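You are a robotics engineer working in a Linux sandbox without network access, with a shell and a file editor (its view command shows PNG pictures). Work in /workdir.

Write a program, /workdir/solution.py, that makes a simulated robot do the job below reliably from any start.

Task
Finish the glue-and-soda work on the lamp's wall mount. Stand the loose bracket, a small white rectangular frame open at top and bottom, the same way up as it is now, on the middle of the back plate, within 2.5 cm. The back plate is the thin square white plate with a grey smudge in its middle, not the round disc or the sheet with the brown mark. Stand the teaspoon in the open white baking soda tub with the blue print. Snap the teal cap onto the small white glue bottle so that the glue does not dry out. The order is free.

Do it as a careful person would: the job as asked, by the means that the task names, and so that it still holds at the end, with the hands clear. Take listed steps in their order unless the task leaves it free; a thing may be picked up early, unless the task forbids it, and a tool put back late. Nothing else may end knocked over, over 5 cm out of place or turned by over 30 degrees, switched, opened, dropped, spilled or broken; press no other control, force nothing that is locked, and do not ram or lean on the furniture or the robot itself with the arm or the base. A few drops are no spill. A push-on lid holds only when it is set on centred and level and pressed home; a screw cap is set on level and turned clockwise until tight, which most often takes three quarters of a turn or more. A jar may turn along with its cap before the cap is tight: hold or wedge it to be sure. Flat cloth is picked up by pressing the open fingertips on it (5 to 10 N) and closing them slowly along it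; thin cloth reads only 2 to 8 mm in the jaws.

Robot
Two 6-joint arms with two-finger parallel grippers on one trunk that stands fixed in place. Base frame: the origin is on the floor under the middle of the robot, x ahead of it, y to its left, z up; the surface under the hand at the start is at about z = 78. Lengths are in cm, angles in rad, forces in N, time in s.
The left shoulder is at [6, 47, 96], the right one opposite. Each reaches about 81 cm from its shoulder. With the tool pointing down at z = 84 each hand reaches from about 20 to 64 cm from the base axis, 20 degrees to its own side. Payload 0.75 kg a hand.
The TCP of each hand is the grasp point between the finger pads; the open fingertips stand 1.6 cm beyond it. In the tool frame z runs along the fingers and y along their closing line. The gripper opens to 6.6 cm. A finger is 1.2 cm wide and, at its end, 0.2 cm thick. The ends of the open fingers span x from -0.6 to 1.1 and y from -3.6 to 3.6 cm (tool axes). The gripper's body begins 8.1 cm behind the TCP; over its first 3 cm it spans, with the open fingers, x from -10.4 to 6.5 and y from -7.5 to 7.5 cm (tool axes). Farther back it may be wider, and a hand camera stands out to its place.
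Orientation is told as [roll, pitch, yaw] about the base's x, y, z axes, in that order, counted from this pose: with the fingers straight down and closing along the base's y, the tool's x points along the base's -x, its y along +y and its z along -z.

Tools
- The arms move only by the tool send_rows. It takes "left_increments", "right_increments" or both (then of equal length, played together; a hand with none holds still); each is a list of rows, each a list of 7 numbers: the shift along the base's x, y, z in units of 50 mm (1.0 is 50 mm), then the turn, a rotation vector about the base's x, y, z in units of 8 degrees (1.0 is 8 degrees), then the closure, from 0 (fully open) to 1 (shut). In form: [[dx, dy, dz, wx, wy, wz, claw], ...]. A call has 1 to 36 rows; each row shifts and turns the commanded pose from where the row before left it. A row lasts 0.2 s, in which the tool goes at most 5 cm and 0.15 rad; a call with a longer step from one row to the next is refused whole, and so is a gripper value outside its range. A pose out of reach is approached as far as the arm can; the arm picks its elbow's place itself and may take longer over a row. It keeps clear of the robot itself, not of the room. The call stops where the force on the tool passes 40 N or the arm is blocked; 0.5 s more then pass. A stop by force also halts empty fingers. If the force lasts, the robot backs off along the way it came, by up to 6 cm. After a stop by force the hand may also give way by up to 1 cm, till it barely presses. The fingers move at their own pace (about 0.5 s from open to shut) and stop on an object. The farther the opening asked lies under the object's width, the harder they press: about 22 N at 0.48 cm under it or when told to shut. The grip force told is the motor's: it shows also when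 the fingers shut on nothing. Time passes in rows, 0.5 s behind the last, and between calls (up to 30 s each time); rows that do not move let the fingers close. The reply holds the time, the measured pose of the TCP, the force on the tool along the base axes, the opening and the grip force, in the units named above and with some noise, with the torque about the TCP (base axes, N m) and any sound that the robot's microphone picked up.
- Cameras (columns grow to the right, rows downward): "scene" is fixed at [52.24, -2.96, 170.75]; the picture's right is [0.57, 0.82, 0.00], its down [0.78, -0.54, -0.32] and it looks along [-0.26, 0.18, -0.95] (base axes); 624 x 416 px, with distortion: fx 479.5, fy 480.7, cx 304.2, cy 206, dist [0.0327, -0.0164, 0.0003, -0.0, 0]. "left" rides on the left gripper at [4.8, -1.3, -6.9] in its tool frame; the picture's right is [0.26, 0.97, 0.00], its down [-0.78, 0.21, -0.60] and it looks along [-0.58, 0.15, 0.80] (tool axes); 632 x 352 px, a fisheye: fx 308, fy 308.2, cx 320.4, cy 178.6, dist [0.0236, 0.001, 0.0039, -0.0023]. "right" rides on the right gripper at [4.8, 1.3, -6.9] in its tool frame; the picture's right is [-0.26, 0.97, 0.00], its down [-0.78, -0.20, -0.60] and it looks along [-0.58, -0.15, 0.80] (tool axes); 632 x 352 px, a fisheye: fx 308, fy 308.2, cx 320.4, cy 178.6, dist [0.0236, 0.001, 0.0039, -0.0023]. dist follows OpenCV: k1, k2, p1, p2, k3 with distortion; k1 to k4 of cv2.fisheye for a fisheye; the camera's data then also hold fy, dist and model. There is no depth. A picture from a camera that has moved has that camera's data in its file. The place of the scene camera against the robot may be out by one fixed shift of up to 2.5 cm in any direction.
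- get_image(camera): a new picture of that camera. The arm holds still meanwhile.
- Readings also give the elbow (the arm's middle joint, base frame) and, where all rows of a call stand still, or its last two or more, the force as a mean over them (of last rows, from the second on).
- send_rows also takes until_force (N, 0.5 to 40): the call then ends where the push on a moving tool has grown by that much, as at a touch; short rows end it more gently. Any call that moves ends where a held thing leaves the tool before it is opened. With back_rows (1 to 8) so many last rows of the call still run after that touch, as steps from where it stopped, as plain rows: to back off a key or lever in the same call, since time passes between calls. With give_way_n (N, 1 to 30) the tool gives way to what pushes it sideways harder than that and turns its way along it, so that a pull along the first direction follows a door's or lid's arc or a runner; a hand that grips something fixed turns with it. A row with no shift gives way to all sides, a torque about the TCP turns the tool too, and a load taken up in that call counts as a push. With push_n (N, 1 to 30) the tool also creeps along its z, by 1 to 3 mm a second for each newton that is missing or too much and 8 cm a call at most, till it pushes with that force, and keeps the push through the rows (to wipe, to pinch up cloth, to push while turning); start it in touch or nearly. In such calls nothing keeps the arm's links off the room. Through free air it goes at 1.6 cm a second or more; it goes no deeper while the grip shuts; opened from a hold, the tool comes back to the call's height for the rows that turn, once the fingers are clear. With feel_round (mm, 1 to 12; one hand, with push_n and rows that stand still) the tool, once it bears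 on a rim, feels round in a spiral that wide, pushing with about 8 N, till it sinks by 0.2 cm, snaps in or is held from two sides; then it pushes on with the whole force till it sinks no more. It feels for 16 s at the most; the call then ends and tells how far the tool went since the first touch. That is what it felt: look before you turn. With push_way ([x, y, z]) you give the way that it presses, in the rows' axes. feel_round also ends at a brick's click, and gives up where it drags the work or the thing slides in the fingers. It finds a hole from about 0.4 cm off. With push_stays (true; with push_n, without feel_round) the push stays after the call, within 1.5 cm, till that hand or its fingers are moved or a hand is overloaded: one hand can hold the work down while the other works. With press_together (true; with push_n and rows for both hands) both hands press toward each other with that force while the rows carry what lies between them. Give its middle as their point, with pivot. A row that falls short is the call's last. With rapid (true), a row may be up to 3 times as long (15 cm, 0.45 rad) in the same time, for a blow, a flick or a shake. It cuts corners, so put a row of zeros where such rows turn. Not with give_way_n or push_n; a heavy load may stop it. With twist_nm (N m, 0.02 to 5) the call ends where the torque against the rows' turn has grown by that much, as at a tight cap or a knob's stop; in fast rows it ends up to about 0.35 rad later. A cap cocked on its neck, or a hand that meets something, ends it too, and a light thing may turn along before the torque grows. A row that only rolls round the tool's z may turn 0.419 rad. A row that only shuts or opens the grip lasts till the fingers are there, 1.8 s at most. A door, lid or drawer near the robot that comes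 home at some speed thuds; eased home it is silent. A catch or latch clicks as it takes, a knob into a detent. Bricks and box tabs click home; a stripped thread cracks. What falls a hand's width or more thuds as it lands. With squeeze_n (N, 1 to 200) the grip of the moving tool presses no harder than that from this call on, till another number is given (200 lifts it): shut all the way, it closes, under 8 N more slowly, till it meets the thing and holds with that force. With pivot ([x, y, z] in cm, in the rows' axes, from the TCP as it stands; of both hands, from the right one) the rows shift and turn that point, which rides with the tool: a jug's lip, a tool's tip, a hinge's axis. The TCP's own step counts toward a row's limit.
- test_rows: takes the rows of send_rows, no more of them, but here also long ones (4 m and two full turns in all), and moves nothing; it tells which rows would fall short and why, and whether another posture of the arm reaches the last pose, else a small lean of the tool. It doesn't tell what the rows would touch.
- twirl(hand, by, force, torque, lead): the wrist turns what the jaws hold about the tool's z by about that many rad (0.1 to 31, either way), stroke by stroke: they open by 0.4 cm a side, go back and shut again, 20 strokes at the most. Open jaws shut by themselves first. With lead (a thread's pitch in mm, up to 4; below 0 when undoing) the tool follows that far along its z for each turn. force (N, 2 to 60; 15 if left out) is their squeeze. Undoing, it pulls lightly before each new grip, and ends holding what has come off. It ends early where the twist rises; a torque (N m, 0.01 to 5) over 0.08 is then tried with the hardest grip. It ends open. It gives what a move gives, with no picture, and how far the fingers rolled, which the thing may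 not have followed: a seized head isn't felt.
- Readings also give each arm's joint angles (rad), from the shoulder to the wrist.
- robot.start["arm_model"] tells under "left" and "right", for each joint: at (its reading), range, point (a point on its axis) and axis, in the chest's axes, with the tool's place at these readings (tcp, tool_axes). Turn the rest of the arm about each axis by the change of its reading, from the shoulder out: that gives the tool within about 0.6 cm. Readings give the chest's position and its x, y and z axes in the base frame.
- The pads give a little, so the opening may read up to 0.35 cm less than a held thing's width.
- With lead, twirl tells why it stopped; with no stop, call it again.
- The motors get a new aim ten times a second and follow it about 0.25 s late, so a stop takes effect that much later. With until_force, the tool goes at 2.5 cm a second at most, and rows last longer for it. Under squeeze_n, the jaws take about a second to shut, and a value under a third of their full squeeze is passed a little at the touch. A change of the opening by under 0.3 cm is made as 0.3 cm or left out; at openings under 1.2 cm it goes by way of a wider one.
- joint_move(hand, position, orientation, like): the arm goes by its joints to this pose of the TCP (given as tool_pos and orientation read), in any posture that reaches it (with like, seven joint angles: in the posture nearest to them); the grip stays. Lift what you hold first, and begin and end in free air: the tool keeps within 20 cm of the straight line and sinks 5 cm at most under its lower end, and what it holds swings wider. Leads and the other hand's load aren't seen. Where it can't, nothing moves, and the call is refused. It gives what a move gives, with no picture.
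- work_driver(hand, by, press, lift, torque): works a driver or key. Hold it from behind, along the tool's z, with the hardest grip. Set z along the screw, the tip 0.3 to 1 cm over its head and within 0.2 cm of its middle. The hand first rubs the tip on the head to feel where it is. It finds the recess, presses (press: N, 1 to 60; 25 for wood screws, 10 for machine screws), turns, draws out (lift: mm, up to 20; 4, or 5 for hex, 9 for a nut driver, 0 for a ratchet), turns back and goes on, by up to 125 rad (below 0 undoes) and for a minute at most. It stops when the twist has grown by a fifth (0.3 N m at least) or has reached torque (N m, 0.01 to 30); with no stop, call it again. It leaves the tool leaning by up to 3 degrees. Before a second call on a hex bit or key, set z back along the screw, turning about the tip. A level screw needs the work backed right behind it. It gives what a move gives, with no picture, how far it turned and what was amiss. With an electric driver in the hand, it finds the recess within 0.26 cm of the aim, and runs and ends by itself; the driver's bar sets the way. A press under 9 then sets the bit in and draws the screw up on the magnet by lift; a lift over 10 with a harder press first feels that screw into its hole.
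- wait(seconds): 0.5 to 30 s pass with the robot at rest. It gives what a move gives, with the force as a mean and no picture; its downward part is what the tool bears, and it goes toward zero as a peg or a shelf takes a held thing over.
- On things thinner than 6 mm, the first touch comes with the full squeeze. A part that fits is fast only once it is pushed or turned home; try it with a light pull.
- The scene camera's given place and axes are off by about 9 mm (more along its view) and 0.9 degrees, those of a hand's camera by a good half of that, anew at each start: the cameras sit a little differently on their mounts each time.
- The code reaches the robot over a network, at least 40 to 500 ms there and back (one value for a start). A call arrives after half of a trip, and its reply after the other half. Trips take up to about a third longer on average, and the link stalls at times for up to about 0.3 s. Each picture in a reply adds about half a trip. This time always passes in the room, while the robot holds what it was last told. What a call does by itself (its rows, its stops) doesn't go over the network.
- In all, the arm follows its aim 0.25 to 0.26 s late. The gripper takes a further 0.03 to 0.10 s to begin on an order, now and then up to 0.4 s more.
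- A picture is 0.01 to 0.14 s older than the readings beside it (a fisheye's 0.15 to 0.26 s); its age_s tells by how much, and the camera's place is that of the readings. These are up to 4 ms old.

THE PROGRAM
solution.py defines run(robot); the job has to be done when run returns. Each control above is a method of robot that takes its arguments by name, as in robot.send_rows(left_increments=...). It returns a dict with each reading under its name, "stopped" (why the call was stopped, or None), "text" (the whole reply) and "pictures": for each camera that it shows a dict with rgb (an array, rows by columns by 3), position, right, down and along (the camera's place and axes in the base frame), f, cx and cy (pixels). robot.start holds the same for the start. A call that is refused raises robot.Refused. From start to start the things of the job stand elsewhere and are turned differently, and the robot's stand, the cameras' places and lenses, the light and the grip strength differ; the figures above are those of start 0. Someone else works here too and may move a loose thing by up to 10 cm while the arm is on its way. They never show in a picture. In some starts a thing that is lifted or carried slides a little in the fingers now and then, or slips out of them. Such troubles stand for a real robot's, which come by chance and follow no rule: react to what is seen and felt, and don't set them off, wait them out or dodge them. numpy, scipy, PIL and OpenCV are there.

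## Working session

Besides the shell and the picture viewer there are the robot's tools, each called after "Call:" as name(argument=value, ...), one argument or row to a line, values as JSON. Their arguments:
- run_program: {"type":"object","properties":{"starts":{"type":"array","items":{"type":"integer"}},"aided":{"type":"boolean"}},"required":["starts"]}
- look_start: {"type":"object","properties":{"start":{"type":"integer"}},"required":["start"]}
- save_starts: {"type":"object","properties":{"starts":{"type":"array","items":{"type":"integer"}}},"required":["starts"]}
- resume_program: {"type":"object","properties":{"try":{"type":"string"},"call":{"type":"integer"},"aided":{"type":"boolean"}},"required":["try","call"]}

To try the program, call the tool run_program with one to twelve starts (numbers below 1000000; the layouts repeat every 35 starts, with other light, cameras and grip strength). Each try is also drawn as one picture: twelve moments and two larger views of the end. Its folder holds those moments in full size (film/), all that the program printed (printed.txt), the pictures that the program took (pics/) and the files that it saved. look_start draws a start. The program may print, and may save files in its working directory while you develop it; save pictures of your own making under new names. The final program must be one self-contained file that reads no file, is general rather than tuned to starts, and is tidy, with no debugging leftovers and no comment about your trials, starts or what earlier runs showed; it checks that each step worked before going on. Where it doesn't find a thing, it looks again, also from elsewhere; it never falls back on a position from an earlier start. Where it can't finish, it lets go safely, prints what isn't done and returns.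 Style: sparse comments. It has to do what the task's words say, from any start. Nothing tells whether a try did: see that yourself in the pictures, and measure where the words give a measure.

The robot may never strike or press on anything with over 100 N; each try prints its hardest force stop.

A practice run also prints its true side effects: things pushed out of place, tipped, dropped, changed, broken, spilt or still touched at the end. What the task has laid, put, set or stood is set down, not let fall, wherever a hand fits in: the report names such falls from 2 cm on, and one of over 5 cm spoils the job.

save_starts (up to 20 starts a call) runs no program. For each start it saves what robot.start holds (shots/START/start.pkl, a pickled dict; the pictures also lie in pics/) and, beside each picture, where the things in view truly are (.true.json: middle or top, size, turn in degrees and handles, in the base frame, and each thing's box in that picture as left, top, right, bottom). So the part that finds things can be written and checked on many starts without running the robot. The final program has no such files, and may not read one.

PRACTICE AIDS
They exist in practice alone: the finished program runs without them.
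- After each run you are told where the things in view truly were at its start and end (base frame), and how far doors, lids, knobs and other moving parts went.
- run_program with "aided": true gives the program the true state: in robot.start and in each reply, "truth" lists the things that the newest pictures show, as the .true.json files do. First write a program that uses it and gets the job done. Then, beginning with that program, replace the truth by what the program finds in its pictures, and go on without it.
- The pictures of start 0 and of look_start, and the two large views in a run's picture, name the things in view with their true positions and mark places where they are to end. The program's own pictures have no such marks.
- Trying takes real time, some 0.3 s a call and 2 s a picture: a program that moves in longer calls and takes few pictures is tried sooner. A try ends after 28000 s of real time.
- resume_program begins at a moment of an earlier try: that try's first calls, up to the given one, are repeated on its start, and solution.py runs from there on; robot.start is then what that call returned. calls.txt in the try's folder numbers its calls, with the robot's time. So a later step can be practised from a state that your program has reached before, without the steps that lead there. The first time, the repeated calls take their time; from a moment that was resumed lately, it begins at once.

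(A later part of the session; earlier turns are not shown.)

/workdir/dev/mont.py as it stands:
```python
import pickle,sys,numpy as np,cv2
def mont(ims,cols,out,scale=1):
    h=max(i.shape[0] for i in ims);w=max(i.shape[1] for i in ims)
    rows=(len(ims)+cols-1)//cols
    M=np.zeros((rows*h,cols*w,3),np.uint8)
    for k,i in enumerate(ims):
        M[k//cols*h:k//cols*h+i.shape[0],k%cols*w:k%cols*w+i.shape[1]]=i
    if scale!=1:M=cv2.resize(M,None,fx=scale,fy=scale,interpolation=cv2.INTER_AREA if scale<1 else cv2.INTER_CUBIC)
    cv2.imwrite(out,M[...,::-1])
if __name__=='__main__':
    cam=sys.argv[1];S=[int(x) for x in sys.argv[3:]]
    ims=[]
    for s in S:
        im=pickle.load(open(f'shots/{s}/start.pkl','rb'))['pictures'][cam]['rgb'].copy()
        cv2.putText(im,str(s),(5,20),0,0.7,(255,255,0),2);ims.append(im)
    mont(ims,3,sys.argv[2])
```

Call:
run_program(
  starts=[0],
  aided=true,
)

```text
start 0: the program ran to its end; ended at 103 s after 72 calls; force stops 0; side effects: none; picture: runs/003_start0/film.png
truly, at the start (base frame, cm): bracket box middle [33.5, 30.5, 80.0], turned -90.0 degrees; back plate middle [45.2, 28.6, 78.1], turned -15.0 degrees; teaspoon middle [34.2, -18.7, 78.7], turned 5.0 degrees; soda tub middle [48.6, 7.1, 81.5], turned 48.0 degrees; instant glue bottle middle [34.8, 4.8, 82.3], turned -157.0 degrees; glue cap middle [33.0, 10.0, 79.4], turned -90.0 degrees; pipe lamp body middle [60.8, 26.0, 83.6], turned -114.0 degrees; small powder cup middle [62.3, 12.8, 79.6], turned -90.0 degrees; marked pipe middle [57.0, 53.0, 84.8], turned -90.0 degrees
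truly, at the end (base frame, cm): bracket box middle [33.5, 30.5, 80.0], turned -90.0 degrees; back plate middle [45.2, 28.6, 78.1], turned -15.0 degrees; teaspoon middle [34.2, -18.7, 78.7], turned 5.0 degrees; soda tub middle [48.6, 7.1, 81.5], turned 48.0 degrees; instant glue bottle middle [34.8, 4.8, 82.3], turned -157.0 degrees; glue cap middle [33.0, 10.0, 79.4], turned -90.0 degrees; paper sheet middle [60.5, -40.0, 78.0], its own corners [[49.7, -25.3, 78.0], [50.2, -55.0, 78.0], [71.2, -54.7, 78.0], [70.7, -25.0, 78.0]], 100% lying open; marked pipe middle [57.0, 53.0, 84.8], turned -90.0 degrees
[-0.24  0.4  -0.63] [ 0.8  0.9 -0.1] F [-8.3, 11.2, -3.0] t 42.5 None [] 0.94
small left [34.8  4.8 91. ] err [-0.11  0.22 -0.34] [ 0.4  0.6 -0. ] F [1.5, -1.6, 1.8] t 43.7 None [] 0.76
bt30 left [34.8  4.8 91. ] err [-0.11  0.33 -1.5 ] [1.2 1.  0.1] F [12.0, -15.1, -3.6] t 46.0 None [] 1.28
bt50 left [34.8  4.8 91. ] err [-0.14  0.28 -1.5 ] [ 1.4  1.4 -0.5] F [9.6, -13.9, -5.3] t 47.9 None [] 1.02
bt50c left [34.8  4.8 91. ] err [-0.19  0.32 -1.5 ] [ 0.9  1.2 -0.4] F [4.2, -6.5, -7.0] t 50.4 None [] 1.35
 left [33. 10. 95.] err [-0.25  0.24 -0.02] [-0.3  0.4 -0. ] F [-12.2, 16.8, -4.3] t 53.3 None [] 1.62
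c88 left [33. 10. 88.] err [-0.05  0.15  0.42] [-0.7 -0.   0.3] F [2.9, -2.9, 5.9] t 54.8 None [] 1.08
c84 left [33. 10. 84.] err [0.03 0.06 0.44] [-0.6  0.1  0.3] F [3.3, -4.0, 6.2] t 56.5 None [] 0.92
 left [33. 10. 95.] err [-0.37  0.42 -1.7 ] [ 1.5  1.5 -0.1] F [-2.0, 1.0, -9.8] t 58.8 None [] 1.55
 left [33.5 30.5 95. ] err [-0.24 -0.02 -0.38] [ 0.6  0.7 -0.2] F [13.6, -9.6, 0.8] t 61.5 None [] 2.07
 left [33.5 30.5 88. ] err [-0.03  0.24  0.44] [-0.3 -1.  -0.1] F [2.2, -2.2, 7.7] t 63.4 None [] 1.09
 left [35.5 27.5 88. ] err [-0.03  0.03  0.53] [-0.5  0.  -0.1] F [-2.0, -1.5, 4.0] t 66.9 None [] 2.07
 left [33.5 30.5 98. ] err [-0.18  0.3   0.11] [ 0.  -0.3  0.1] F [-11.3, 7.9, -5.9] t 70.4 None [] 2.29
 left [45.2 28.6 95. ] err [-0.14  0.14  0.11] [ 0.  -0.2  0.2] F [-17.2, 7.3, -4.4] t 72.3 None [] 1.37
 left [48.6  7.1 95. ] err [ 0.    1.24 -0.26] [-0.2  0.4  2.2] F [-10.3, 9.7, 0.7] t 75.2 None [] 1.71
 left [51.6  5.1 90. ] err [-2.89  3.17  4.64] [-0.3  0.3  1.9] F [-3.7, 4.3, 2.2] t 76.7 None [] 0.85
 left [46.6  9.1 88. ] err [-3.16  3.35  3.45] [0.2 2.  1.1] F [13.1, -11.2, -2.6] t 79.5 None [] 1.71
 left [ 46.6   9.1 100. ] err [-3.33  3.02  4.62] [-0.   0.2  1.6] F [-23.2, 20.5, -13.2] t 82.0 None [] 1.36
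 left [ 25.  50. 105.] err [-2.79  3.01  4.87] [-0.6  0.1  1.9] F [5.8, 1.4, -0.1] t 86.8 None [] 2.97
 right [ 34.2 -18.7  95. ] err [-0.2  -0.92  0.93] [ 0.6 -0.1  0.1] F [-9.3, -10.1, -1.3] t 90.1 None [] 2.53
 right [ 34.2 -18.7  86. ] err [ 0.12 -0.27  1.16] [ 1.1 -0.6  0.1] F [1.7, 0.1, 4.8] t 92.2 None [] 1.31
 right [ 34.2 -18.7  86. ] err [-0.31 -0.37  0.85] [-0.   1.6  0.1] F [-5.6, -4.3, 1.9] t 96.5 None [] 2.81
 right [ 34.2 -17.7  84. ] err [ 0.04 -0.19  1.24] [0.2 1.1 0.9] F [1.1, 2.9, 4.8] t 99.0 None [] 1.53
 right [ 34.2 -18.7 100. ] err [-0.18 -0.36  1.1 ] [ 0.9 -0.3  0.1] F [-9.2, -10.1, -5.5] t 103.3 None [] 2.61
```

```bash
cd /workdir/runs/003_start0; ls . pics | head -90 | tr '\n' ' '; cut -c1-330 printed.txt | head -90
```

```text
.: calls.txt film film.png log.pkl pics printed.txt solution.py  pics: 000_left.json 000_left.png 000_right.json 000_right.png 000_scene.json 000_scene.png 004_scene.json 004_scene.png 006_left.json 006_left.png 009_left.json 009_left.png 011_left.json 011_left.png 041_left.json 041_left.png 043_left.json 043_left.png 046_left.json 046_left.png 048_left.json 048_left.png 052_left.json 052_left.png 054_left.json 054_left.png 058_left.json 058_left.png 060_left.json 060_left.png 063_left.json 063_left.png 067_left.json 067_left.png 069_left.json 069_left.png 071_left.json 071_left.png 074_left.json 074_left.png 079_right.json 079_right.png 082_right.json 082_right.png 084_right.json 084_right.png 087_right.json 087_right.png ['Refused', 'start']
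{'bracket box': {'name': 'bracket box', 'centre': [33.5, 30.5, 80.0], 'size': [4.0, 7.0, 4.0], 'yaw': -90.0, 'tilt': 0, 'foot_top_z': [78.0, 82.0]}, 'back plate': {'name': 'back plate', 'centre': [45.2, 28.6, 78.1], 'size': [10.0, 10.6, 0.2], 'yaw': -15.0, 'tilt': 0, 'foot_top_z': [78.0, 78.2]}, 'teaspoon': {'name': 'teaspoon', 
 left [ 25.  50. 105.] err [-0.06  0.01  0.27] [-0.4  0.4  0.1] F [10.9, 1.1, 8.9] t 2.7 None [] 1.54
 right [ 25. -45. 105.] err [0.16 0.14 0.95] [ 0.8 -0.  -0.2] F [10.6, 1.3, 3.0] t 7.0 None [] 2.52
time: 7.0
left_tool_pos: [24.9, 50.02, 105.2]
left_orientation: [-0.007, 0.007, 0.002]
left_ft_force: [8.6, 1.0, 4.9]
left_ft_torque: [0.03, 0.26, 0.06]
left_width: 6.6
left_grasp_force: 0.1
left_joint angles: [-0.164, -0.553, 0.0, 2.107, 0.005, 1.597, -0.162]
left_elbow: [-4.61, 45.19, 124.69]
right_tool_pos: [25.16, -44.86, 105.95]
right_orientation: [0.014, 0.0, -0.003]
right_ft_force: [10.6, 1.3, 3.0]
right_ft_torque: [-0.05, -0.31, -0.02]
right_width: 6.6
right_grasp_force: 0.0
right_joint angles: [0.096, -0.553, 0.0, 2.082, 0.014, 1.613, 0.098]
right_elbow: [-4.59, -48.0, 124.69]
right joints allow a turn about the tool's z of: [2.967, -3.142]
chest position: [-0.01, -0.01, 95.99]
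chest axes: [[1.0, 0.0, 0.0], [0.0, 1.0, 0.0], [0.0, 0.0, 1.0]]
taken
dict_keys(['stopped', 'text', 'taken', 'truth', 'pictures'])
b100 left [ 34.8   4.8 100. ] err [-0.04  0.13 -0.27] [-0.3  0.3  0.7] F [-15.0, 22.0, -8.6] t 12.1 None [] 2.67
b94 left [34.8  4.8 94. ] err [-0.24 -0.11  0.18] [-0.5  0.2  0.4] F [2.6, -2.9, 5.7] t 14.0 None [] 1.02
b91 left [34.8  4.8 91. ] err [-0.25 -0.08  0.21] [-0.5  0.2  0.1] F [2.5, -4.6, 6.5] t 15.7 None [] 0.87
small left [34.9  4.8 91. ] err [-0.29  0.    0.11] [-0.5  0.2  0.1] F [2.8, -4.7, 5.8] t 17.2 None [] 0.8
small left [35.   4.8 91. ] err [-0.36  0.06  0.01] [-0.3  0.3  0.1] F [-4.7, 4.0, 1.5] t 18.4 None [] 0.77
small left [35.1  4.8 91. ] err [-0.37  0.14 -0.26] [-0.1  0.4  0.1] F [-13.0, 18.3, -2.8] t 19.5 None [] 0.95
small left [35.2  4.8 91. ] err [-0.38  0.18 -0.25] [-0.1  0.4  0.1] F [-11.4, 14.3, -1.7] t 20.6 None [] 0.73
small left [35.3  4.8 91. ] err [-0.4   0.16 -0.25] [0.  0.5 0.1] F [-14.3, 18.7, -2.7] t 21.8 None [] 0.75
small left [35.4  4.8 91. ] err [-0.48  0.14 -0.23] [-0.1  0.4  0.1] F [-11.9, 18.0, -2.1] t 22.9 None [] 0.76
small left [35.3  4.8 91. ] err [-0.36  0.13 -0.22] [-0.1  0.4  0.1] F [-11.6, 14.9, -2.7] t 24.2 None [] 0.81
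small left [35.2  4.8 91. ] err [-0.25  0.13 -0.22] [-0.1  0.4  0.1] F [-2.2, 3.3, 0.1] t 25.3 None [] 0.93
small left [35.1  4.8 91. ] err [-0.15  0.14 -0.24] [-0.1  0.4  0.1] F [2.5, -3.4, 2.9] t 26.5 None [] 0.81
small left [35.   4.8 91. ] err [-0.06  0.15 -0.26] [-0.1  0.4  0.1] F [1.6, -3.2, 1.9] t 27.6 None [] 0.81
small left [34.9  4.8 91. ] err [-0.06  0.21 -0.38] [ 0.2  0.5 -0. ] F [6.4, -7.3, 3.7] t 28.7 None [] 0.68
small left [34.8  4.8 91. ] err [-0.02  0.29 -0.59] [ 0.3  0.6 -0. ] F [6.4, -9.3, 2.9] t 29.9 None [] 0.68
small left [34.8  5.  91. ] err [-0.17  0.25 -0.88] [ 0.6  0.8 -0. ] F [9.6, -14.7, 2.9] t 31.0 None [] 0.84
small left [34.8  5.2 91. ] err [-0.2   0.13 -0.99] [ 0.7  0.9 -0. ] F [10.2, -15.2, 2.3] t 32.2 None [] 0.69
small left [34.8  5.4 91. ] err [-0.31  0.15 -1.36] [1.1 1.1 0.1] F [12.2, -18.1, 1.7] t 33.3 None [] 0.69
small left [34.8  5.2 91. ] err [-0.31  0.36 -1.35] [1.1 1.1 0.1] F [3.0, -4.2, -3.0] t 34.4 None [] 0.67
small left [34.8  5.  91. ] err [-0.31  0.57 -1.32] [1.1 1.2 0.1] F [-6.4, 9.4, -5.5] t 35.6 None [] 0.69
small left [34.8  4.8 91. ] err [-0.25  0.57 -1.  ] [ 0.8  0.9 -0. ] F [-8.0, 13.2, -5.0] t 36.7 None [] 0.89
small left [34.8  4.8 91.3] err [-0.23  0.49 -1.04] [ 0.8  0.9 -0. ] F [-8.1, 12.9, -4.7] t 37.9 None [] 0.74
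small left [34.8  4.8 91.6] err [-0.25  0.47 -1.16] [ 1.  1. -0.] F [-7.3, 10.5, -6.2] t 39.0 None [] 0.74
small left [34.8  4.8 91.9] err [-0.33  0.51 -1.29] [ 1.2  1.2 -0.1] F [-6.6, 9.5, -6.3] t 40.1 None [] 0.73
small left [34.8  4.8 91.6] err [-0.31  0.47 -0.95] [ 1.1  1.1 -0.1] F [-3.7, 4.7, -2.7] t 41.3 None [] 0.74
small left [34.8  4.8 91.3] err [-0.24  0.4  -0.63] [ 0.8  0.9 -0.1] F [-8.3, 11.2, -3.0] t 42.5 None [] 0.94
small left [34.8  4.8 91. ] err [-0.11  0.22 -0.34] [ 0.4  0.6 -0. ] F [1.5, -1.6, 1.8] t 43.7 None [] 0.76
bt30 left [34.8  4.8 91. ] err [-0.11  0.33 -1.5 ] [1.2 1.  0.1] F [12.0, -15.1, -3.6] t 46.0 None [] 1.28
bt50 left [34.8  4.8 91. ] err [-0.14  0.28 -1.5 ] [ 1.4  1.4 -0.5] F [9.6, -13.9, -5.3] t 47.9 None [] 1.02
bt50c left [34.8  4.8 91. ] err [-0.19  0.32 -1.5 ] [ 0.9  1.2 -0.4] F [4.2, -6.5, -7.0] t 50.4 None [] 1.35
 left [33. 10. 95.] err [-0.25  0.24 -0.02] [-0.3  0.4 -0. ] F [-12.2, 16.8, -4.3] t 53.3 None [] 1.62
c88 left [33. 10. 88.] err [-0.05  0.15  0.42] [-0.7 -0.   0.3] F [2.9, -2.9, 5.9] t 54.8 None [] 1.08
c84 left [33. 10. 84.] err [0.03 0.06 0.44] [-0.6  0.1  0.3] F [3.3, -4.0, 6.2] t 56.5 None [] 0.92
 left [33. 10. 95.] err [-0.37  0.42 -1.7 ] [ 1.5  1.5 -0.1] F [-2.0, 1.0, -9.8] t 58.8 None [] 1.55
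 left [33.5 30.5 95. ] err [-0.24 -0.02 -0.38] [ 0.6  0.7 -0.2] F [13.6, -9.6, 0.8] t 61.5 None [] 2.07
 left [33.5 30.5 88. ] err [-0.03  0.24  0.44] [-0.3 -1.  -0.1] F [2.2, -2.2, 7.7] t 63.4 None [] 1.09
 left [35.5 27.5 88. ] err [-0.03  0.03  0.53] [-0.5  0.  -0.1] F [-2.0, -1.5, 4.0] t 66.9 None [] 2.07
 left [33.5 30.5 98. ] err [-0.18  0.3   0.11] [ 0.  -0.3  0.1] F [-11.3, 7.9, -5.9] t 70.4 None [] 2.29
 left [45.2 28.6 95. ] err [-0.14  0.14  0.11] [ 0.  -0.2  0.2] F [-17.2, 7.3, -4.4] t 72.3 None [] 1.37
 left [48.6  7.1 95. ] err [ 0.    1.24 -0.26] [-0.2  0.4  2.2] F [-10.3, 9.7, 0.7] t 75.2 None [] 1.71
 left [51.6  5.1 90. ] err [-2.89  3.17  4.64] [-0.3  0.3  1.9] F [-3.7, 4.3, 2.2] t 76.7 None [] 0.85
 left [46.6  9.1 88. ] err [-3.16  3.35  3.45] [0.2 2.  1.1] F [13.1, -11.2, -2.6] t 79.5 None [] 1.71
 left [ 46.6   9.1 100. ] err [-3.33  3.02  4.62] [-0.   0.2  1.6] F [-23.2, 20.5, -13.2] t 82.0 None [] 1.36
 left [ 25.  50. 105.] err [-2.79  3.01  4.87] [-0.6  0.1  1.9] F [5.8, 1.4, -0.1] t 86.8 None [] 2.97
 right [ 34.2 -18.7  95. ] err [-0.2  -0.92  0.93] [ 0.6 -0.1  0.1] F [-9.3, -10.1, -1.3] t 90.1 None [] 2.53
 right [ 34.2 -18.7  86. ] err [ 0.12 -0.27  1.16] [ 1.1 -0.6  0.1] F [1.7, 0.1, 4.8] t 92.2 None [] 1.31
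 right [ 34.2 -18.7  86. ] err [-0.31 -0.37  0.85] [-0.   1.6  0.1] F [-5.6, -4.3, 1.9] t 96.5 None [] 2.81
 right [ 34.2 -17.7  84. ] err [ 0.04 -0.19  1.24] [0.2 1.1 0.9] F [1.1, 2.9, 4.8] t 99.0 None [] 1.53
 right [ 34.2 -18.7 100. ] err [-0.18 -0.36  1.1 ] [ 0.9 -0.3  0.1] F [-9.2, -10.1, -5.5] t 103.3 None [] 2.61
```

```bash
cd /workdir; cat > dev/show.py <<'E'
import pickle,sys,numpy as np,cv2
sys.path.insert(0,'dev')
from mont import mont
L=pickle.load(open(sys.argv[1],'rb'))
tags=sys.argv[4:]
ims=[]
for t,r in L:
    if r['pictures'] and (t in tags):
        for c,p in r['pictures'].items():
            im=p['rgb'].copy();cv2.putText(im,t,(5,20),0,0.7,(255,255,0),2);ims.append(im)
mont(ims,int(sys.argv[3]),sys.argv[2])
E
python3 dev/show.py runs/003_start0/log.pkl dev/m1.png 3 park b100 b94 b91 bt30 bt50 bt50c c88 c84
python3 dev/show.py runs/003_start0/log.pkl dev/m2.png 3 k95 k88 k88t p95 t95 t88t s95 s86 s86t
python3 - <<'E'
import pickle
L=pickle.load(open('/workdir/runs/003_start0/log.pkl','rb'))
for t,r in L:
    if r.get('time') in (75.2,76.7): print({k:v for k,v in r.items() if k not in('text','truth','pictures')}); print([l for l in r['text'].split('\n') if not l.startswith(('left_','right_','chest'))])
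print([r['truth'] for t,r in L if t=='b91' and r['pictures']])
E
sed -n 52,66p runs/003_start0/calls.txt | cut -c1-250
```

```text
{'stopped': None, 'time': 75.2, 'left_tool_pos': [48.6, 8.34, 94.74], 'left_orientation': [-0.007, 0.004, -0.66], 'left_ft_force': [-10.3, 9.7, 0.7], 'left_ft_torque': [-0.1, -0.31, 0.11], 'left_width': 6.6, 'left_grasp_force': 0.0, 'left_joint angles': [0.735, 1.031, 0.0, 0.253, 0.007, 1.859, 0.075], 'left_elbow': [27.41, 27.71, 106.3], 'left hand out of reach, approached as far as the arm can': 'row 9 (row 9: the arm is stretched; short by 1.0 cm and 0.035 rad)', 'right_tool_pos': [24.9, -44.95, 105.98], 'right_orientation': [0.016, -0.002, -0.005], 'right_ft_force': [1.5, -0.3, -0.5], 'right_ft_torque': [0.0, 0.01, 0.0], 'right_width': 6.6, 'right_grasp_force': 0.0, 'right_joint angles': [0.093, -0.565, 0.0, 2.087, 0.016, 1.616, 0.096], 'right_elbow': [-5.0, -48.0, 124.51], "left joints allow a turn about the tool's z of": [3.142, -2.967], 'chest position': [-0.01, -0.01, 95.99], 'chest axes': [[1.0, 0.0, 0.0], [0.0, 1.0, 0.0], [0.0, 0.0, 1.0]]}
['time: 75.2', 'left hand out of reach, approached as far as the arm can: row 9 (row 9: the arm is stretched; short by 1.0 cm and 0.035 rad)', "left joints allow a turn about the tool's z of: [3.142, -2.967]"]
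{'stopped': None, 'time': 76.7, 'left_tool_pos': [48.71, 8.27, 94.64], 'left_orientation': [-0.007, 0.0, -0.665], 'left_ft_force': [-3.7, 4.3, 2.2], 'left_ft_torque': [-0.09, 0.01, 0.01], 'left_width': 6.6, 'left_grasp_force': 0.0, 'left_joint angles': [0.735, 1.04, 0.0, 0.241, 0.007, 1.859, 0.072], 'left_elbow': [27.41, 27.59, 106.1], 'left hand out of reach, approached as far as the arm can': 'row 1 (row 1: the arm is stretched; short by 1.9 cm and 0.0 rad)', 'right_tool_pos': [24.9, -44.95, 105.98], 'right_orientation': [0.016, -0.002, -0.005], 'right_ft_force': [1.5, 0.9, 0.2], 'right_ft_torque': [0.01, -0.03, -0.01], 'right_width': 6.6, 'right_grasp_force': 0.1, 'right_joint angles': [0.093, -0.565, 0.0, 2.087, 0.016, 1.616, 0.096], 'right_elbow': [-5.0, -48.0, 124.51], "left joints allow a turn about the tool's z of": [3.142, -2.967], 'chest position': [-0.01, -0.01, 95.99], 'chest axes': [[1.0, 0.0, 0.0], [0.0, 1.0, 0.0], [0.0, 0.0, 1.0]]}
['time: 76.7', 'left hand out of reach, approached as far as the arm can: row 1 (row 1: the arm is stretched; short by 1.9 cm and 0.0 rad)', "left joints allow a turn about the tool's z of: [3.142, -2.967]"]
[[{'name': 'bracket box', 'centre': [33.5, 30.5, 80.0], 'size': [4.0, 7.0, 4.0], 'yaw': -90.0, 'tilt': 0, 'foot_top_z': [78.0, 82.0]}, {'name': 'back plate', 'centre': [45.2, 28.6, 78.1], 'size': [10.0, 10.6, 0.2], 'yaw': -15.0, 'tilt': 0, 'foot_top_z': [78.0, 78.2]}, {'name': 'teaspoon', 'centre': [34.2, -18.7, 78.7], 'size': [14.0, 2.9, 1.4], 'yaw': 5.0, 'tilt': 0, 'foot_top_z': [78.0, 79.4], 'handles': [[32.3, -18.9, 78.7]]}, {'name': 'soda tub', 'centre': [48.6, 7.1, 81.5], 'size': [8.4, 8.4, 6.9], 'yaw': 48.0, 'tilt': 0, 'foot_top_z': [78.0, 84.9]}, {'name': 'instant glue bottle', 'centre': [34.8, 4.8, 82.3], 'size': [2.8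, 2.8, 8.6], 'yaw': -157.0, 'tilt': 0, 'foot_top_z': [78.0, 86.6]}, {'name': 'glue cap', 'centre': [33.0, 10.0, 79.4], 'size': [1.4, 1.4, 2.8], 'yaw': -90.0, 'tilt': 0, 'foot_top_z': [78.0, 80.8]}, {'name': 'small powder cup', 'centre': [62.3, 12.8, 79.6], 'size': [6.4, 6.4, 3.3], 'yaw': -90.0, 'tilt': 0, 'foot_top_z': [78.0, 81.3]}, {'name': 'pipe lamp body', 'centre': [60.8, 26.0, 83.6], 'size': [12.9, 8.9, 11.2], 'yaw': -114.0, 'tilt': 0, 'foot_top_z': [78.0, 89.2]}]]
52 67.1 s get_image
53 70.4 s send_rows
54 72.3 s send_rows
55 72.6 s get_image
56 75.2 s send_rows
57 75.5 s get_image
58 76.7 s send_rows
59 77.1 s get_image
60 79.5 s send_rows
61 79.8 s get_image
62 82.0 s send_rows
63 86.8 s send_rows
64 90.1 s send_rows
65 90.3 s get_image
66 92.2 s send_rows
```

View /workdir/dev/m1.png

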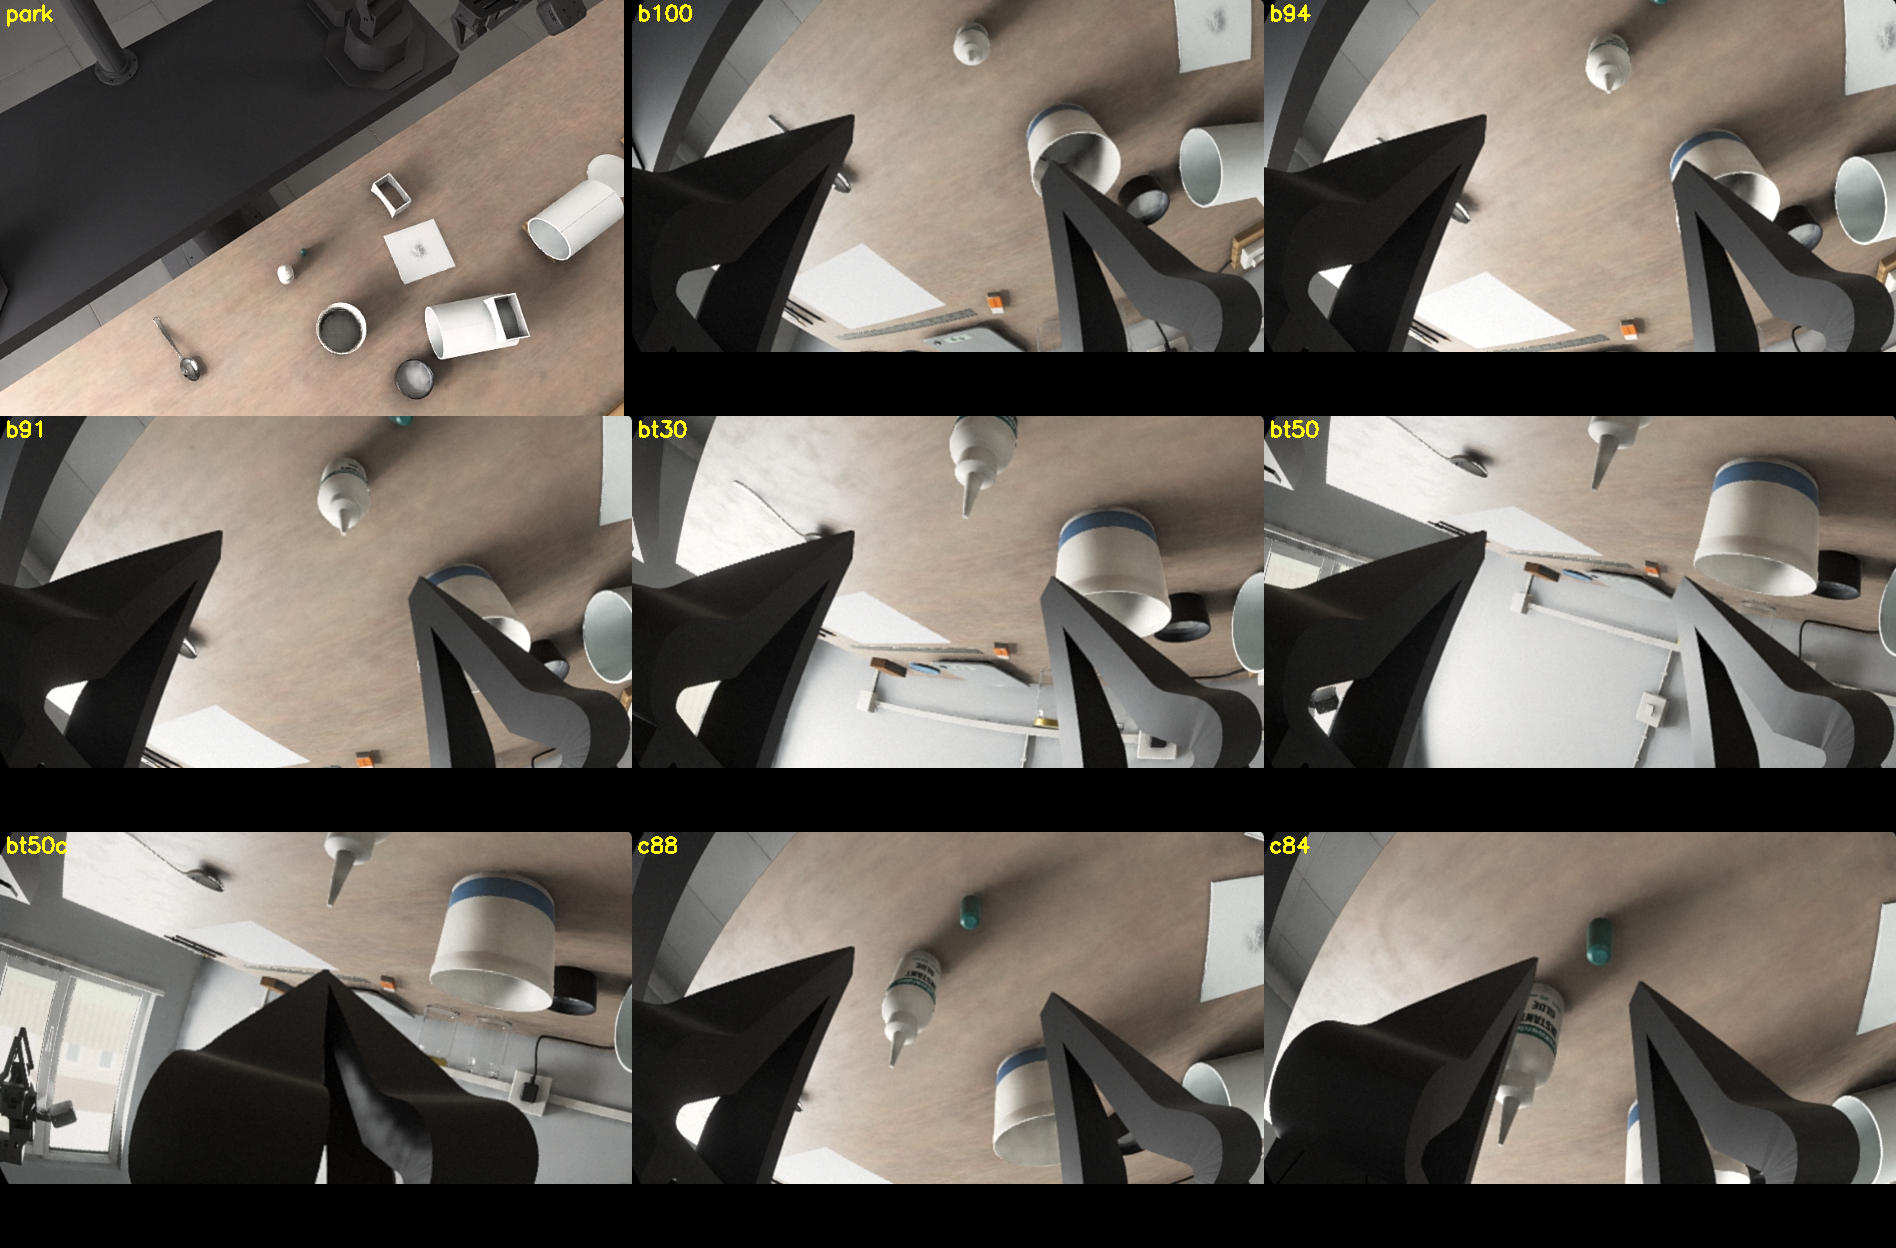

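View /workdir/dev/m2.png

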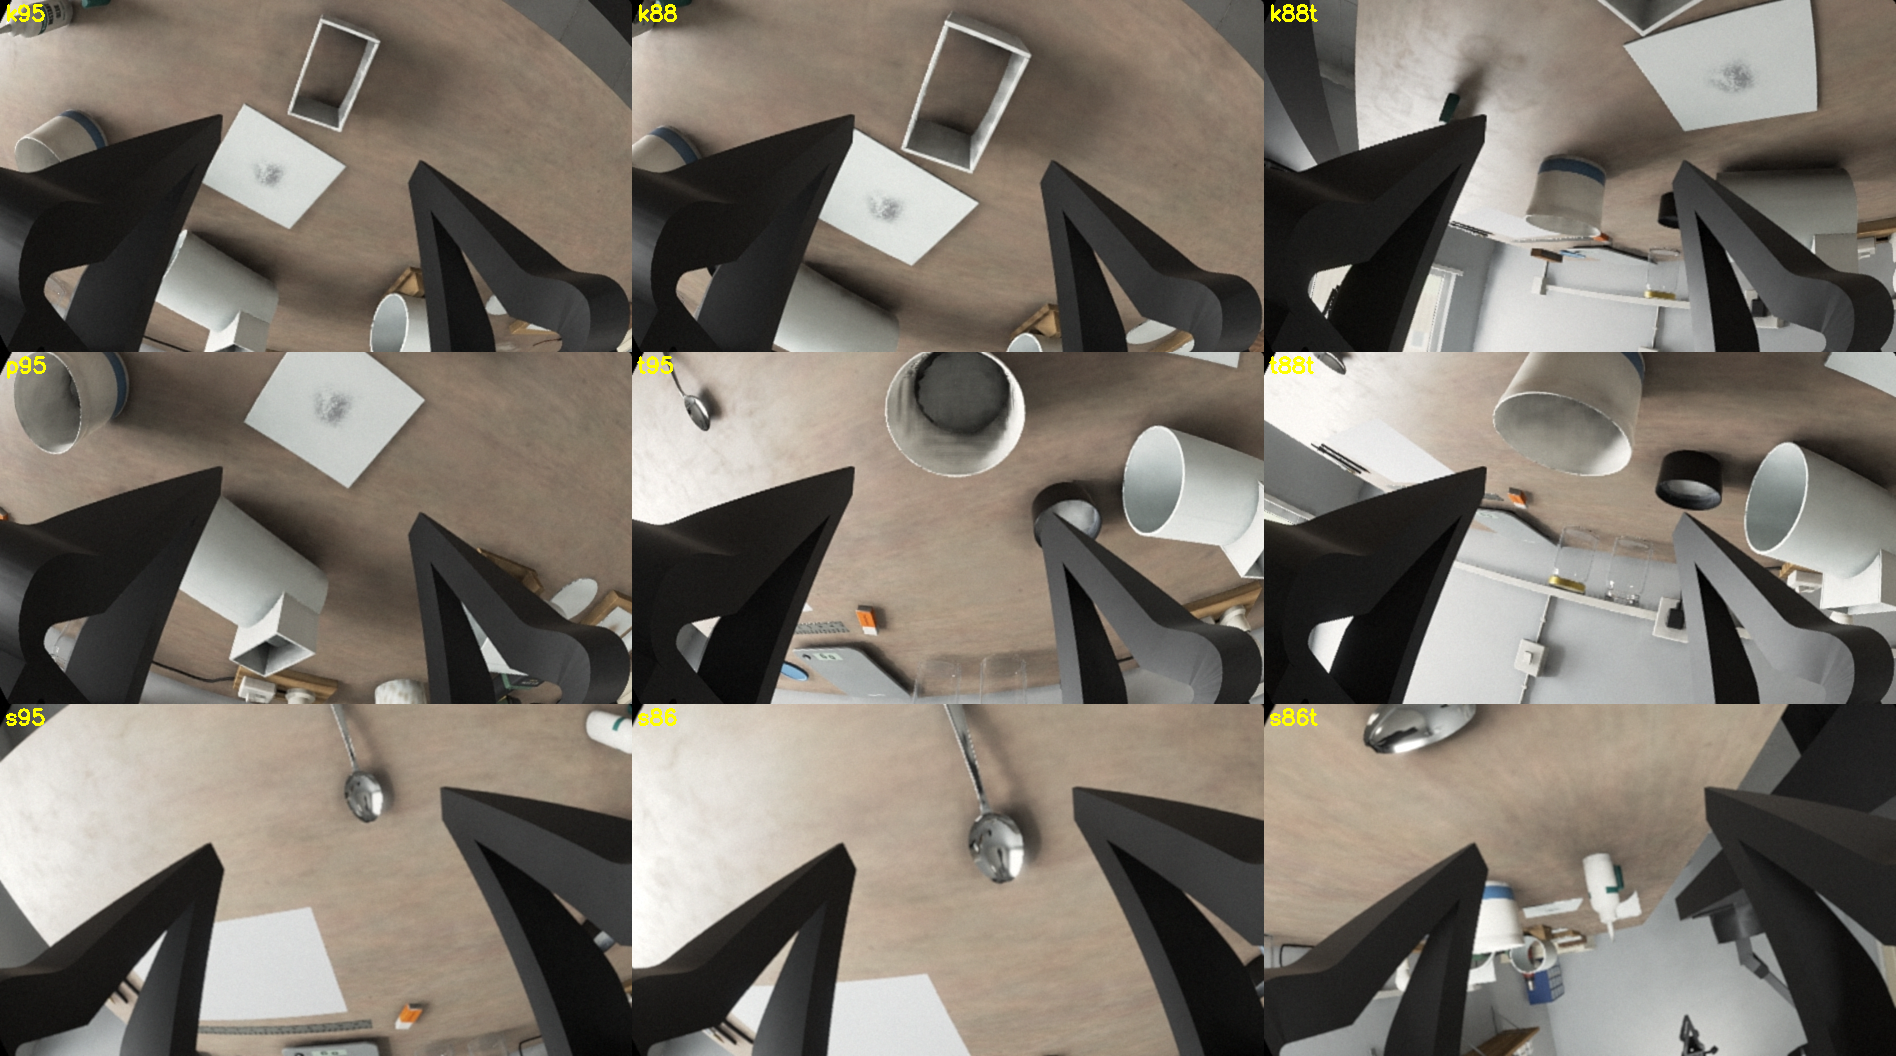

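```bash
cd /workdir; cat > dev/kin.py <<'E'
import numpy as np
from scipy.spatial.transform import Rotation as Rot
R0=np.diag([-1.,1,-1])
def ori(o): return Rot.from_euler('xyz',o).as_matrix()@R0
def tool(yaw,tilt=0): return Rot.from_euler('yz',[-tilt,yaw],degrees=True).as_matrix()@R0
def rot(v): 
    import cv2
    return cv2.Rodrigues(np.asarray(v,float))[0]
def rv(R):
    return Rot.from_matrix(R).as_rotvec()
J=[0,1,3,4,5,6]
class Kin:
    def __init__(s,start,h):
        m=start['arm_model'][h]
        s.q0=np.array(m['at'])[J];s.rng=np.array(m['range'])[J]
        c=np.array([0,0,96.])
        s.pt=np.array(m['point'])[J]+c;s.ax=np.array(m['axis'])[J];s.ax/=np.linalg.norm(s.ax,axis=1)[:,None]
        s.p=np.array(m['tcp'])+c;s.R=Rot.from_matrix(np.array(m['tool_axes']).T).as_matrix()
    def fk(s,q):
        R=np.eye(3);t=np.zeros(3);A=[];P=[]
        for a,p,d in zip(s.ax,s.pt,q-s.q0):
            A.append(R@a);P.append(R@p+t)
            Q=rot(a*d);t=t+R@(p-Q@p);R=R@Q
        p=R@s.p+t;A=np.array(A);P=np.array(P)
        return p,R@s.R,np.vstack([np.cross(A,p-P).T,A.T])
    def ik(s,p,R,q):
        q=q.copy()
        for i in range(50):
            p1,R1,Jm=s.fk(q);e=np.r_[p-p1,rv(R@R1.T)]
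            if np.abs(e).max()<1e-5:break
            d=np.linalg.solve(Jm,e);q+=d*min(1,0.3/np.abs(d).max())
        return q
E
python3 - <<'E'
import sys,pickle,re,numpy as np
sys.path.insert(0,'/workdir/dev')
from kin import *
np.set_printoptions(precision=3,suppress=True,linewidth=200)
st=pickle.load(open('shots/0/start.pkl','rb'));K=Kin(st,'left')
L=[x for x in pickle.load(open('runs/003_start0/log.pkl','rb')) if not x[1]['pictures']]
lines=[l for l in open('runs/003_start0/printed.txt') if ' err ' in l]
Rs={'bt30':tool(-55,30),'bt50':tool(-55,50),'bt50c':tool(-55,50)}
for (t,r),l in list(zip(L,lines))[2:37]:
    p=np.array([float(x) for x in l.split('[')[1].split(']')[0].split()])
    q=np.array(r['left_joint angles'])[J]
    p1,R1,Jm=K.fk(q)
    qm=K.ik(np.array(r['left_tool_pos']),ori(r['left_orientation']),q)
    qc=K.ik(p,Rs.get(t,tool(-55)),q)
    tau=Jm.T@np.r_[np.array(r['left_ft_force'])/100,r['left_ft_torque']]
    print(t.ljust(5),'fkerr',(p1-r['left_tool_pos']).round(2),'q',qm,'q-qc',((qm-qc)*1000).round(0),'tau',tau.round(2))
E
```

```text
b100  fkerr [-0.02 -0.02  0.03] q [0.968 0.559 0.964 0.007 1.617 0.02 ] q-qc [ -4.  -9.  24.   7. -17.   9.] tau [-0.06  3.06  7.19 -0.14  5.    0.05]
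b94   fkerr [-0.06 -0.07  0.04] q [0.974 0.57  1.131 0.007 1.437 0.02 ] q-qc [ 2. -7.  6.  7. -4.  8.] tau [-0.32 -2.7  -2.35 -0.06 -0.5   0.04]
b91   fkerr [0.01 0.01 0.04] q [0.974 0.589 1.198 0.007 1.35  0.014] q-qc [ 2. -8.  8.  7. -4.  3.] tau [ 0.24 -3.22 -2.94  0.16 -0.7   0.02]
small fkerr [-0.01  0.04 -0.08] q [0.972 0.589 1.202 0.007 1.346 0.012] q-qc [  2. -11.  15.   7. -10.   2.] tau [ 0.11 -2.92 -2.84  0.11 -0.78  0.05]
small fkerr [-0.05 -0.01 -0.09] q [0.971 0.591 1.202 0.007 1.347 0.011] q-qc [  2. -11.  19.   7. -10.   3.] tau [ 0.8  -0.52  1.09  0.33  1.13  0.04]
small fkerr [ 0.01 -0.02 -0.01] q [0.969 0.596 1.202 0.007 1.347 0.008] q-qc [  2.  -8.  23.   7. -12.   2.] tau [0.17 2.28 6.49 0.1  4.15 0.04]
small fkerr [-0.   -0.01 -0.02] q [0.967 0.597 1.201 0.007 1.348 0.007] q-qc [  1. -10.  25.   7. -13.   2.] tau [0.59 1.56 5.1  0.29 3.37 0.08]
small fkerr [-0.03 -0.06  0.03] q [0.966 0.601 1.194 0.007 1.353 0.005] q-qc [ 2. -8. 22.  7. -9.  2.] tau [0.57 2.25 6.69 0.27 4.34 0.05]
small fkerr [0.01 0.05 0.01] q [0.966 0.6   1.194 0.007 1.351 0.005] q-qc [  3. -11.  27.   7. -13.   4.] tau [-0.29  1.88  6.04 -0.06  3.99  0.08]
small fkerr [0.02 0.02 0.06] q [0.966 0.601 1.193 0.007 1.352 0.005] q-qc [  2.  -8.  21.   7. -10.   2.] tau [0.54 2.05 5.5  0.22 3.46 0.02]
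small fkerr [ 0.01  0.02 -0.04] q [0.965 0.601 1.192 0.007 1.352 0.005] q-qc [-0. -5. 17.  7. -9.  0.] tau [-0.06 -0.05  0.82  0.01  0.59  0.03]
small fkerr [ 0.01  0.01 -0.02] q [0.965 0.601 1.193 0.007 1.351 0.005] q-qc [-2. -3. 14.  7. -8. -2.] tau [-0.06 -1.71 -1.97 -0.01 -0.84 -0.01]
small fkerr [ 0.02  0.   -0.  ] q [0.965 0.6   1.195 0.007 1.35  0.005] q-qc [-3. -2. 12.  7. -7. -3.] tau [ 0.24 -1.16 -1.5   0.11 -0.71  0.01]
small fkerr [-0.02 -0.04 -0.03] q [0.967 0.601 1.199 0.005 1.35  0.005] q-qc [-3.  1. 12.  5. -6. -5.] tau [-0.55 -2.1  -3.34 -0.19 -1.61 -0.04]
small fkerr [-0.02 -0.03 -0.02] q [0.967 0.601 1.205 0.005 1.346 0.005] q-qc [-5.  3. 15.  5. -8. -6.] tau [ 0.03 -1.81 -3.59  0.04 -1.95 -0.04]
small fkerr [-0.01  0.01 -0.05] q [0.968 0.601 1.216 0.005 1.343 0.006] q-qc [-2.  9. 14.  5. -6. -3.] tau [ 0.18 -2.23 -5.34  0.15 -3.22  0.02]
small fkerr [ 0.01 -0.05  0.07] q [0.967 0.6   1.22  0.005 1.341 0.005] q-qc [-0. 15.  8.  5. -4. -2.] tau [ 0.07 -1.89 -5.31  0.06 -3.29  0.02]
small fkerr [-0.02 -0.06  0.04] q [0.967 0.6   1.234 0.005 1.335 0.007] q-qc [ 1. 21. 11.  5. -6.  2.] tau [ 0.05 -1.91 -6.21  0.06 -4.02  0.04]
small fkerr [-0.05 -0.03 -0.03] q [0.966 0.599 1.234 0.005 1.335 0.006] q-qc [ -1.  14.  22.   5. -10.  -0.] tau [-0.09  1.09 -0.67 -0.   -1.14  0.04]
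small fkerr [ 0.04  0.01 -0.  ] q [0.966 0.6   1.231 0.005 1.339 0.006] q-qc [ -3.   9.  30.   5. -11.  -3.] tau [-0.05  3.13  4.36  0.01  1.89  0.02]
small fkerr [-0.01  0.   -0.03] q [0.968 0.599 1.222 0.005 1.342 0.006] q-qc [ -4.   2.  31.   5. -12.  -6.] tau [-0.4   3.16  5.36 -0.2   2.76 -0.04]
small fkerr [-0.07 -0.03 -0.03] q [0.968 0.6   1.212 0.005 1.351 0.006] q-qc [ -4.   5.  28.   5. -11.  -5.] tau [-0.23  2.95  5.18 -0.12  2.71 -0.07]
small fkerr [-0.05 -0.02 -0.01] q [0.969 0.601 1.205 0.005 1.361 0.007] q-qc [ -3.   8.  26.   5. -10.  -4.] tau [ 0.08  3.52  4.9   0.03  2.19 -0.03]
small fkerr [-0.   -0.   -0.03] q [0.97  0.599 1.201 0.005 1.37  0.006] q-qc [ -2.   9.  29.   5. -10.  -5.] tau [ 0.09  3.53  4.63  0.03  1.99 -0.04]
small fkerr [ 0.01 -0.01 -0.01] q [0.97  0.599 1.2   0.005 1.369 0.006] q-qc [-2.  6. 22.  5. -2. -5.] tau [ 0.24  2.01  2.7   0.11  1.51 -0.04]
small fkerr [-0.03  0.01 -0.03] q [0.969 0.599 1.2   0.005 1.364 0.006] q-qc [-3.  4. 15.  5.  2. -6.] tau [ 0.3   2.6   4.93  0.08  3.11 -0.03]
small fkerr [-0.03  0.01  0.03] q [0.969 0.6   1.197 0.005 1.356 0.007] q-qc [-3.  3.  7.  5.  2. -4.] tau [-0.12 -0.71 -0.79 -0.07 -0.11 -0.05]
bt30  fkerr [-0.04  0.01  0.02] q [ 0.972  0.334  1.772 -0.008  0.54   0.019] q-qc [-3. 24.  9.  7. -6. -6.] tau [-0.72  0.91 -4.72 -0.08 -2.7   0.05]
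bt50  fkerr [-0.    0.06 -0.04] q [ 0.97   0.276  2.041 -0.112 -0.014  0.117] q-qc [  -7.   26.    3. -715.    9.  710.] tau [ 0.02  1.96 -3.38 -0.09 -1.08 -0.09]
bt50c fkerr [0.02 0.05 0.01] q [ 0.97   0.275  2.049 -0.09  -0.029  0.097] q-qc [  -7.   24.   11. -693.   -6.  690.] tau [ 0.08  2.76 -0.32  0.04 -0.27  0.04]
      fkerr [ 0.03  0.02 -0.05] q [ 0.938  0.366  1.438  0.009  1.339 -0.025] q-qc [ -3. -11.  18.   9.  -7.  -5.] tau [-0.02  1.89  6.56  0.04  3.85 -0.  ]
c88   fkerr [ 0.    0.05 -0.01] q [ 0.936  0.436  1.556  0.008  1.139 -0.022] q-qc [ -4. -17.  13.   8.  -7.  -2.] tau [-0.31 -2.68 -2.62 -0.07 -0.5   0.02]
c84   fkerr [ 0.04  0.06 -0.02] q [ 0.936  0.503  1.592  0.008  1.041 -0.024] q-qc [ -4. -12.   5.   8.   1.  -4.] tau [-0.13 -3.11 -3.11 -0.04 -0.72  0.  ]
      fkerr [-0.05  0.03 -0.04] q [ 0.939  0.398  1.446  0.006  1.336 -0.025] q-qc [ -2.  21.  26.   6. -10.  -5.] tau [ 0.47  4.16  2.99  0.19 -0.   -0.  ]
      fkerr [0.   0.02 0.02] q [ 0.547 -0.046  2.016 -0.003  1.189  0.543] q-qc [  6.   9.   3.  -3.   4. 963.] tau [ 0.37 -0.15 -5.13  0.29 -2.98 -0.  ]
```

```bash
cd /workdir; cat > dev/geo.py <<'E'
import numpy as np,cv2,pickle
from kin import *
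class Cam:
    def __init__(s,p):
        s.rgb=p['rgb'];s.t=np.array(p['position'],float)
        s.R=Rot.from_matrix(np.array([p['right'],p['down'],p['along']]).T).as_matrix()
        s.f=np.array([p['f'],p['fy']]);s.c=np.array([p['cx'],p['cy']]);s.k=np.array(p['dist']);s.fish=p['model']=='fisheye'
    def proj(s,P,R=None,t=None):
        X=(np.asarray(P,float)-(s.t if t is None else t))@(s.R if R is None else R)
        r=np.hypot(X[...,0],X[...,1])+1e-9;k=s.k
        if s.fish:
            a=np.arctan2(r,X[...,2]);b=a*a;d=a*(1+b*(k[0]+b*(k[1]+b*(k[2]+b*k[3]))))
        else:
            a=r/X[...,2];b=a*a;d=a*(1+b*(k[0]+b*(k[1]+b*k[4])))
        return X[...,:2]*(d/r)[...,None]*s.f+s.c
def pics(run):
    D={}
    for t,r in pickle.load(open(run+'/log.pkl','rb')):
        for c,p in r['pictures'].items(): D[t]=p
    return D
E
python3 - <<'E'
import sys;sys.path.insert(0,'/workdir/dev')
from geo import *
from mont import mont
D=pics('runs/003_start0')
def crop(t,x,y,w,h,s):
    return cv2.resize(D[t]['rgb'][y:y+h,x:x+w],None,fx=s,fy=s,interpolation=cv2.INTER_CUBIC)[::-1,::-1]
mont([crop('c84',215,70,150,250,3.6),crop('c88',220,50,150,200,3.6),crop('bt30',280,0,120,120,4.5),crop('bt50c',290,0,110,160,4.9)],4,'dev/m1.png')
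E
```

```text
(no output)
```

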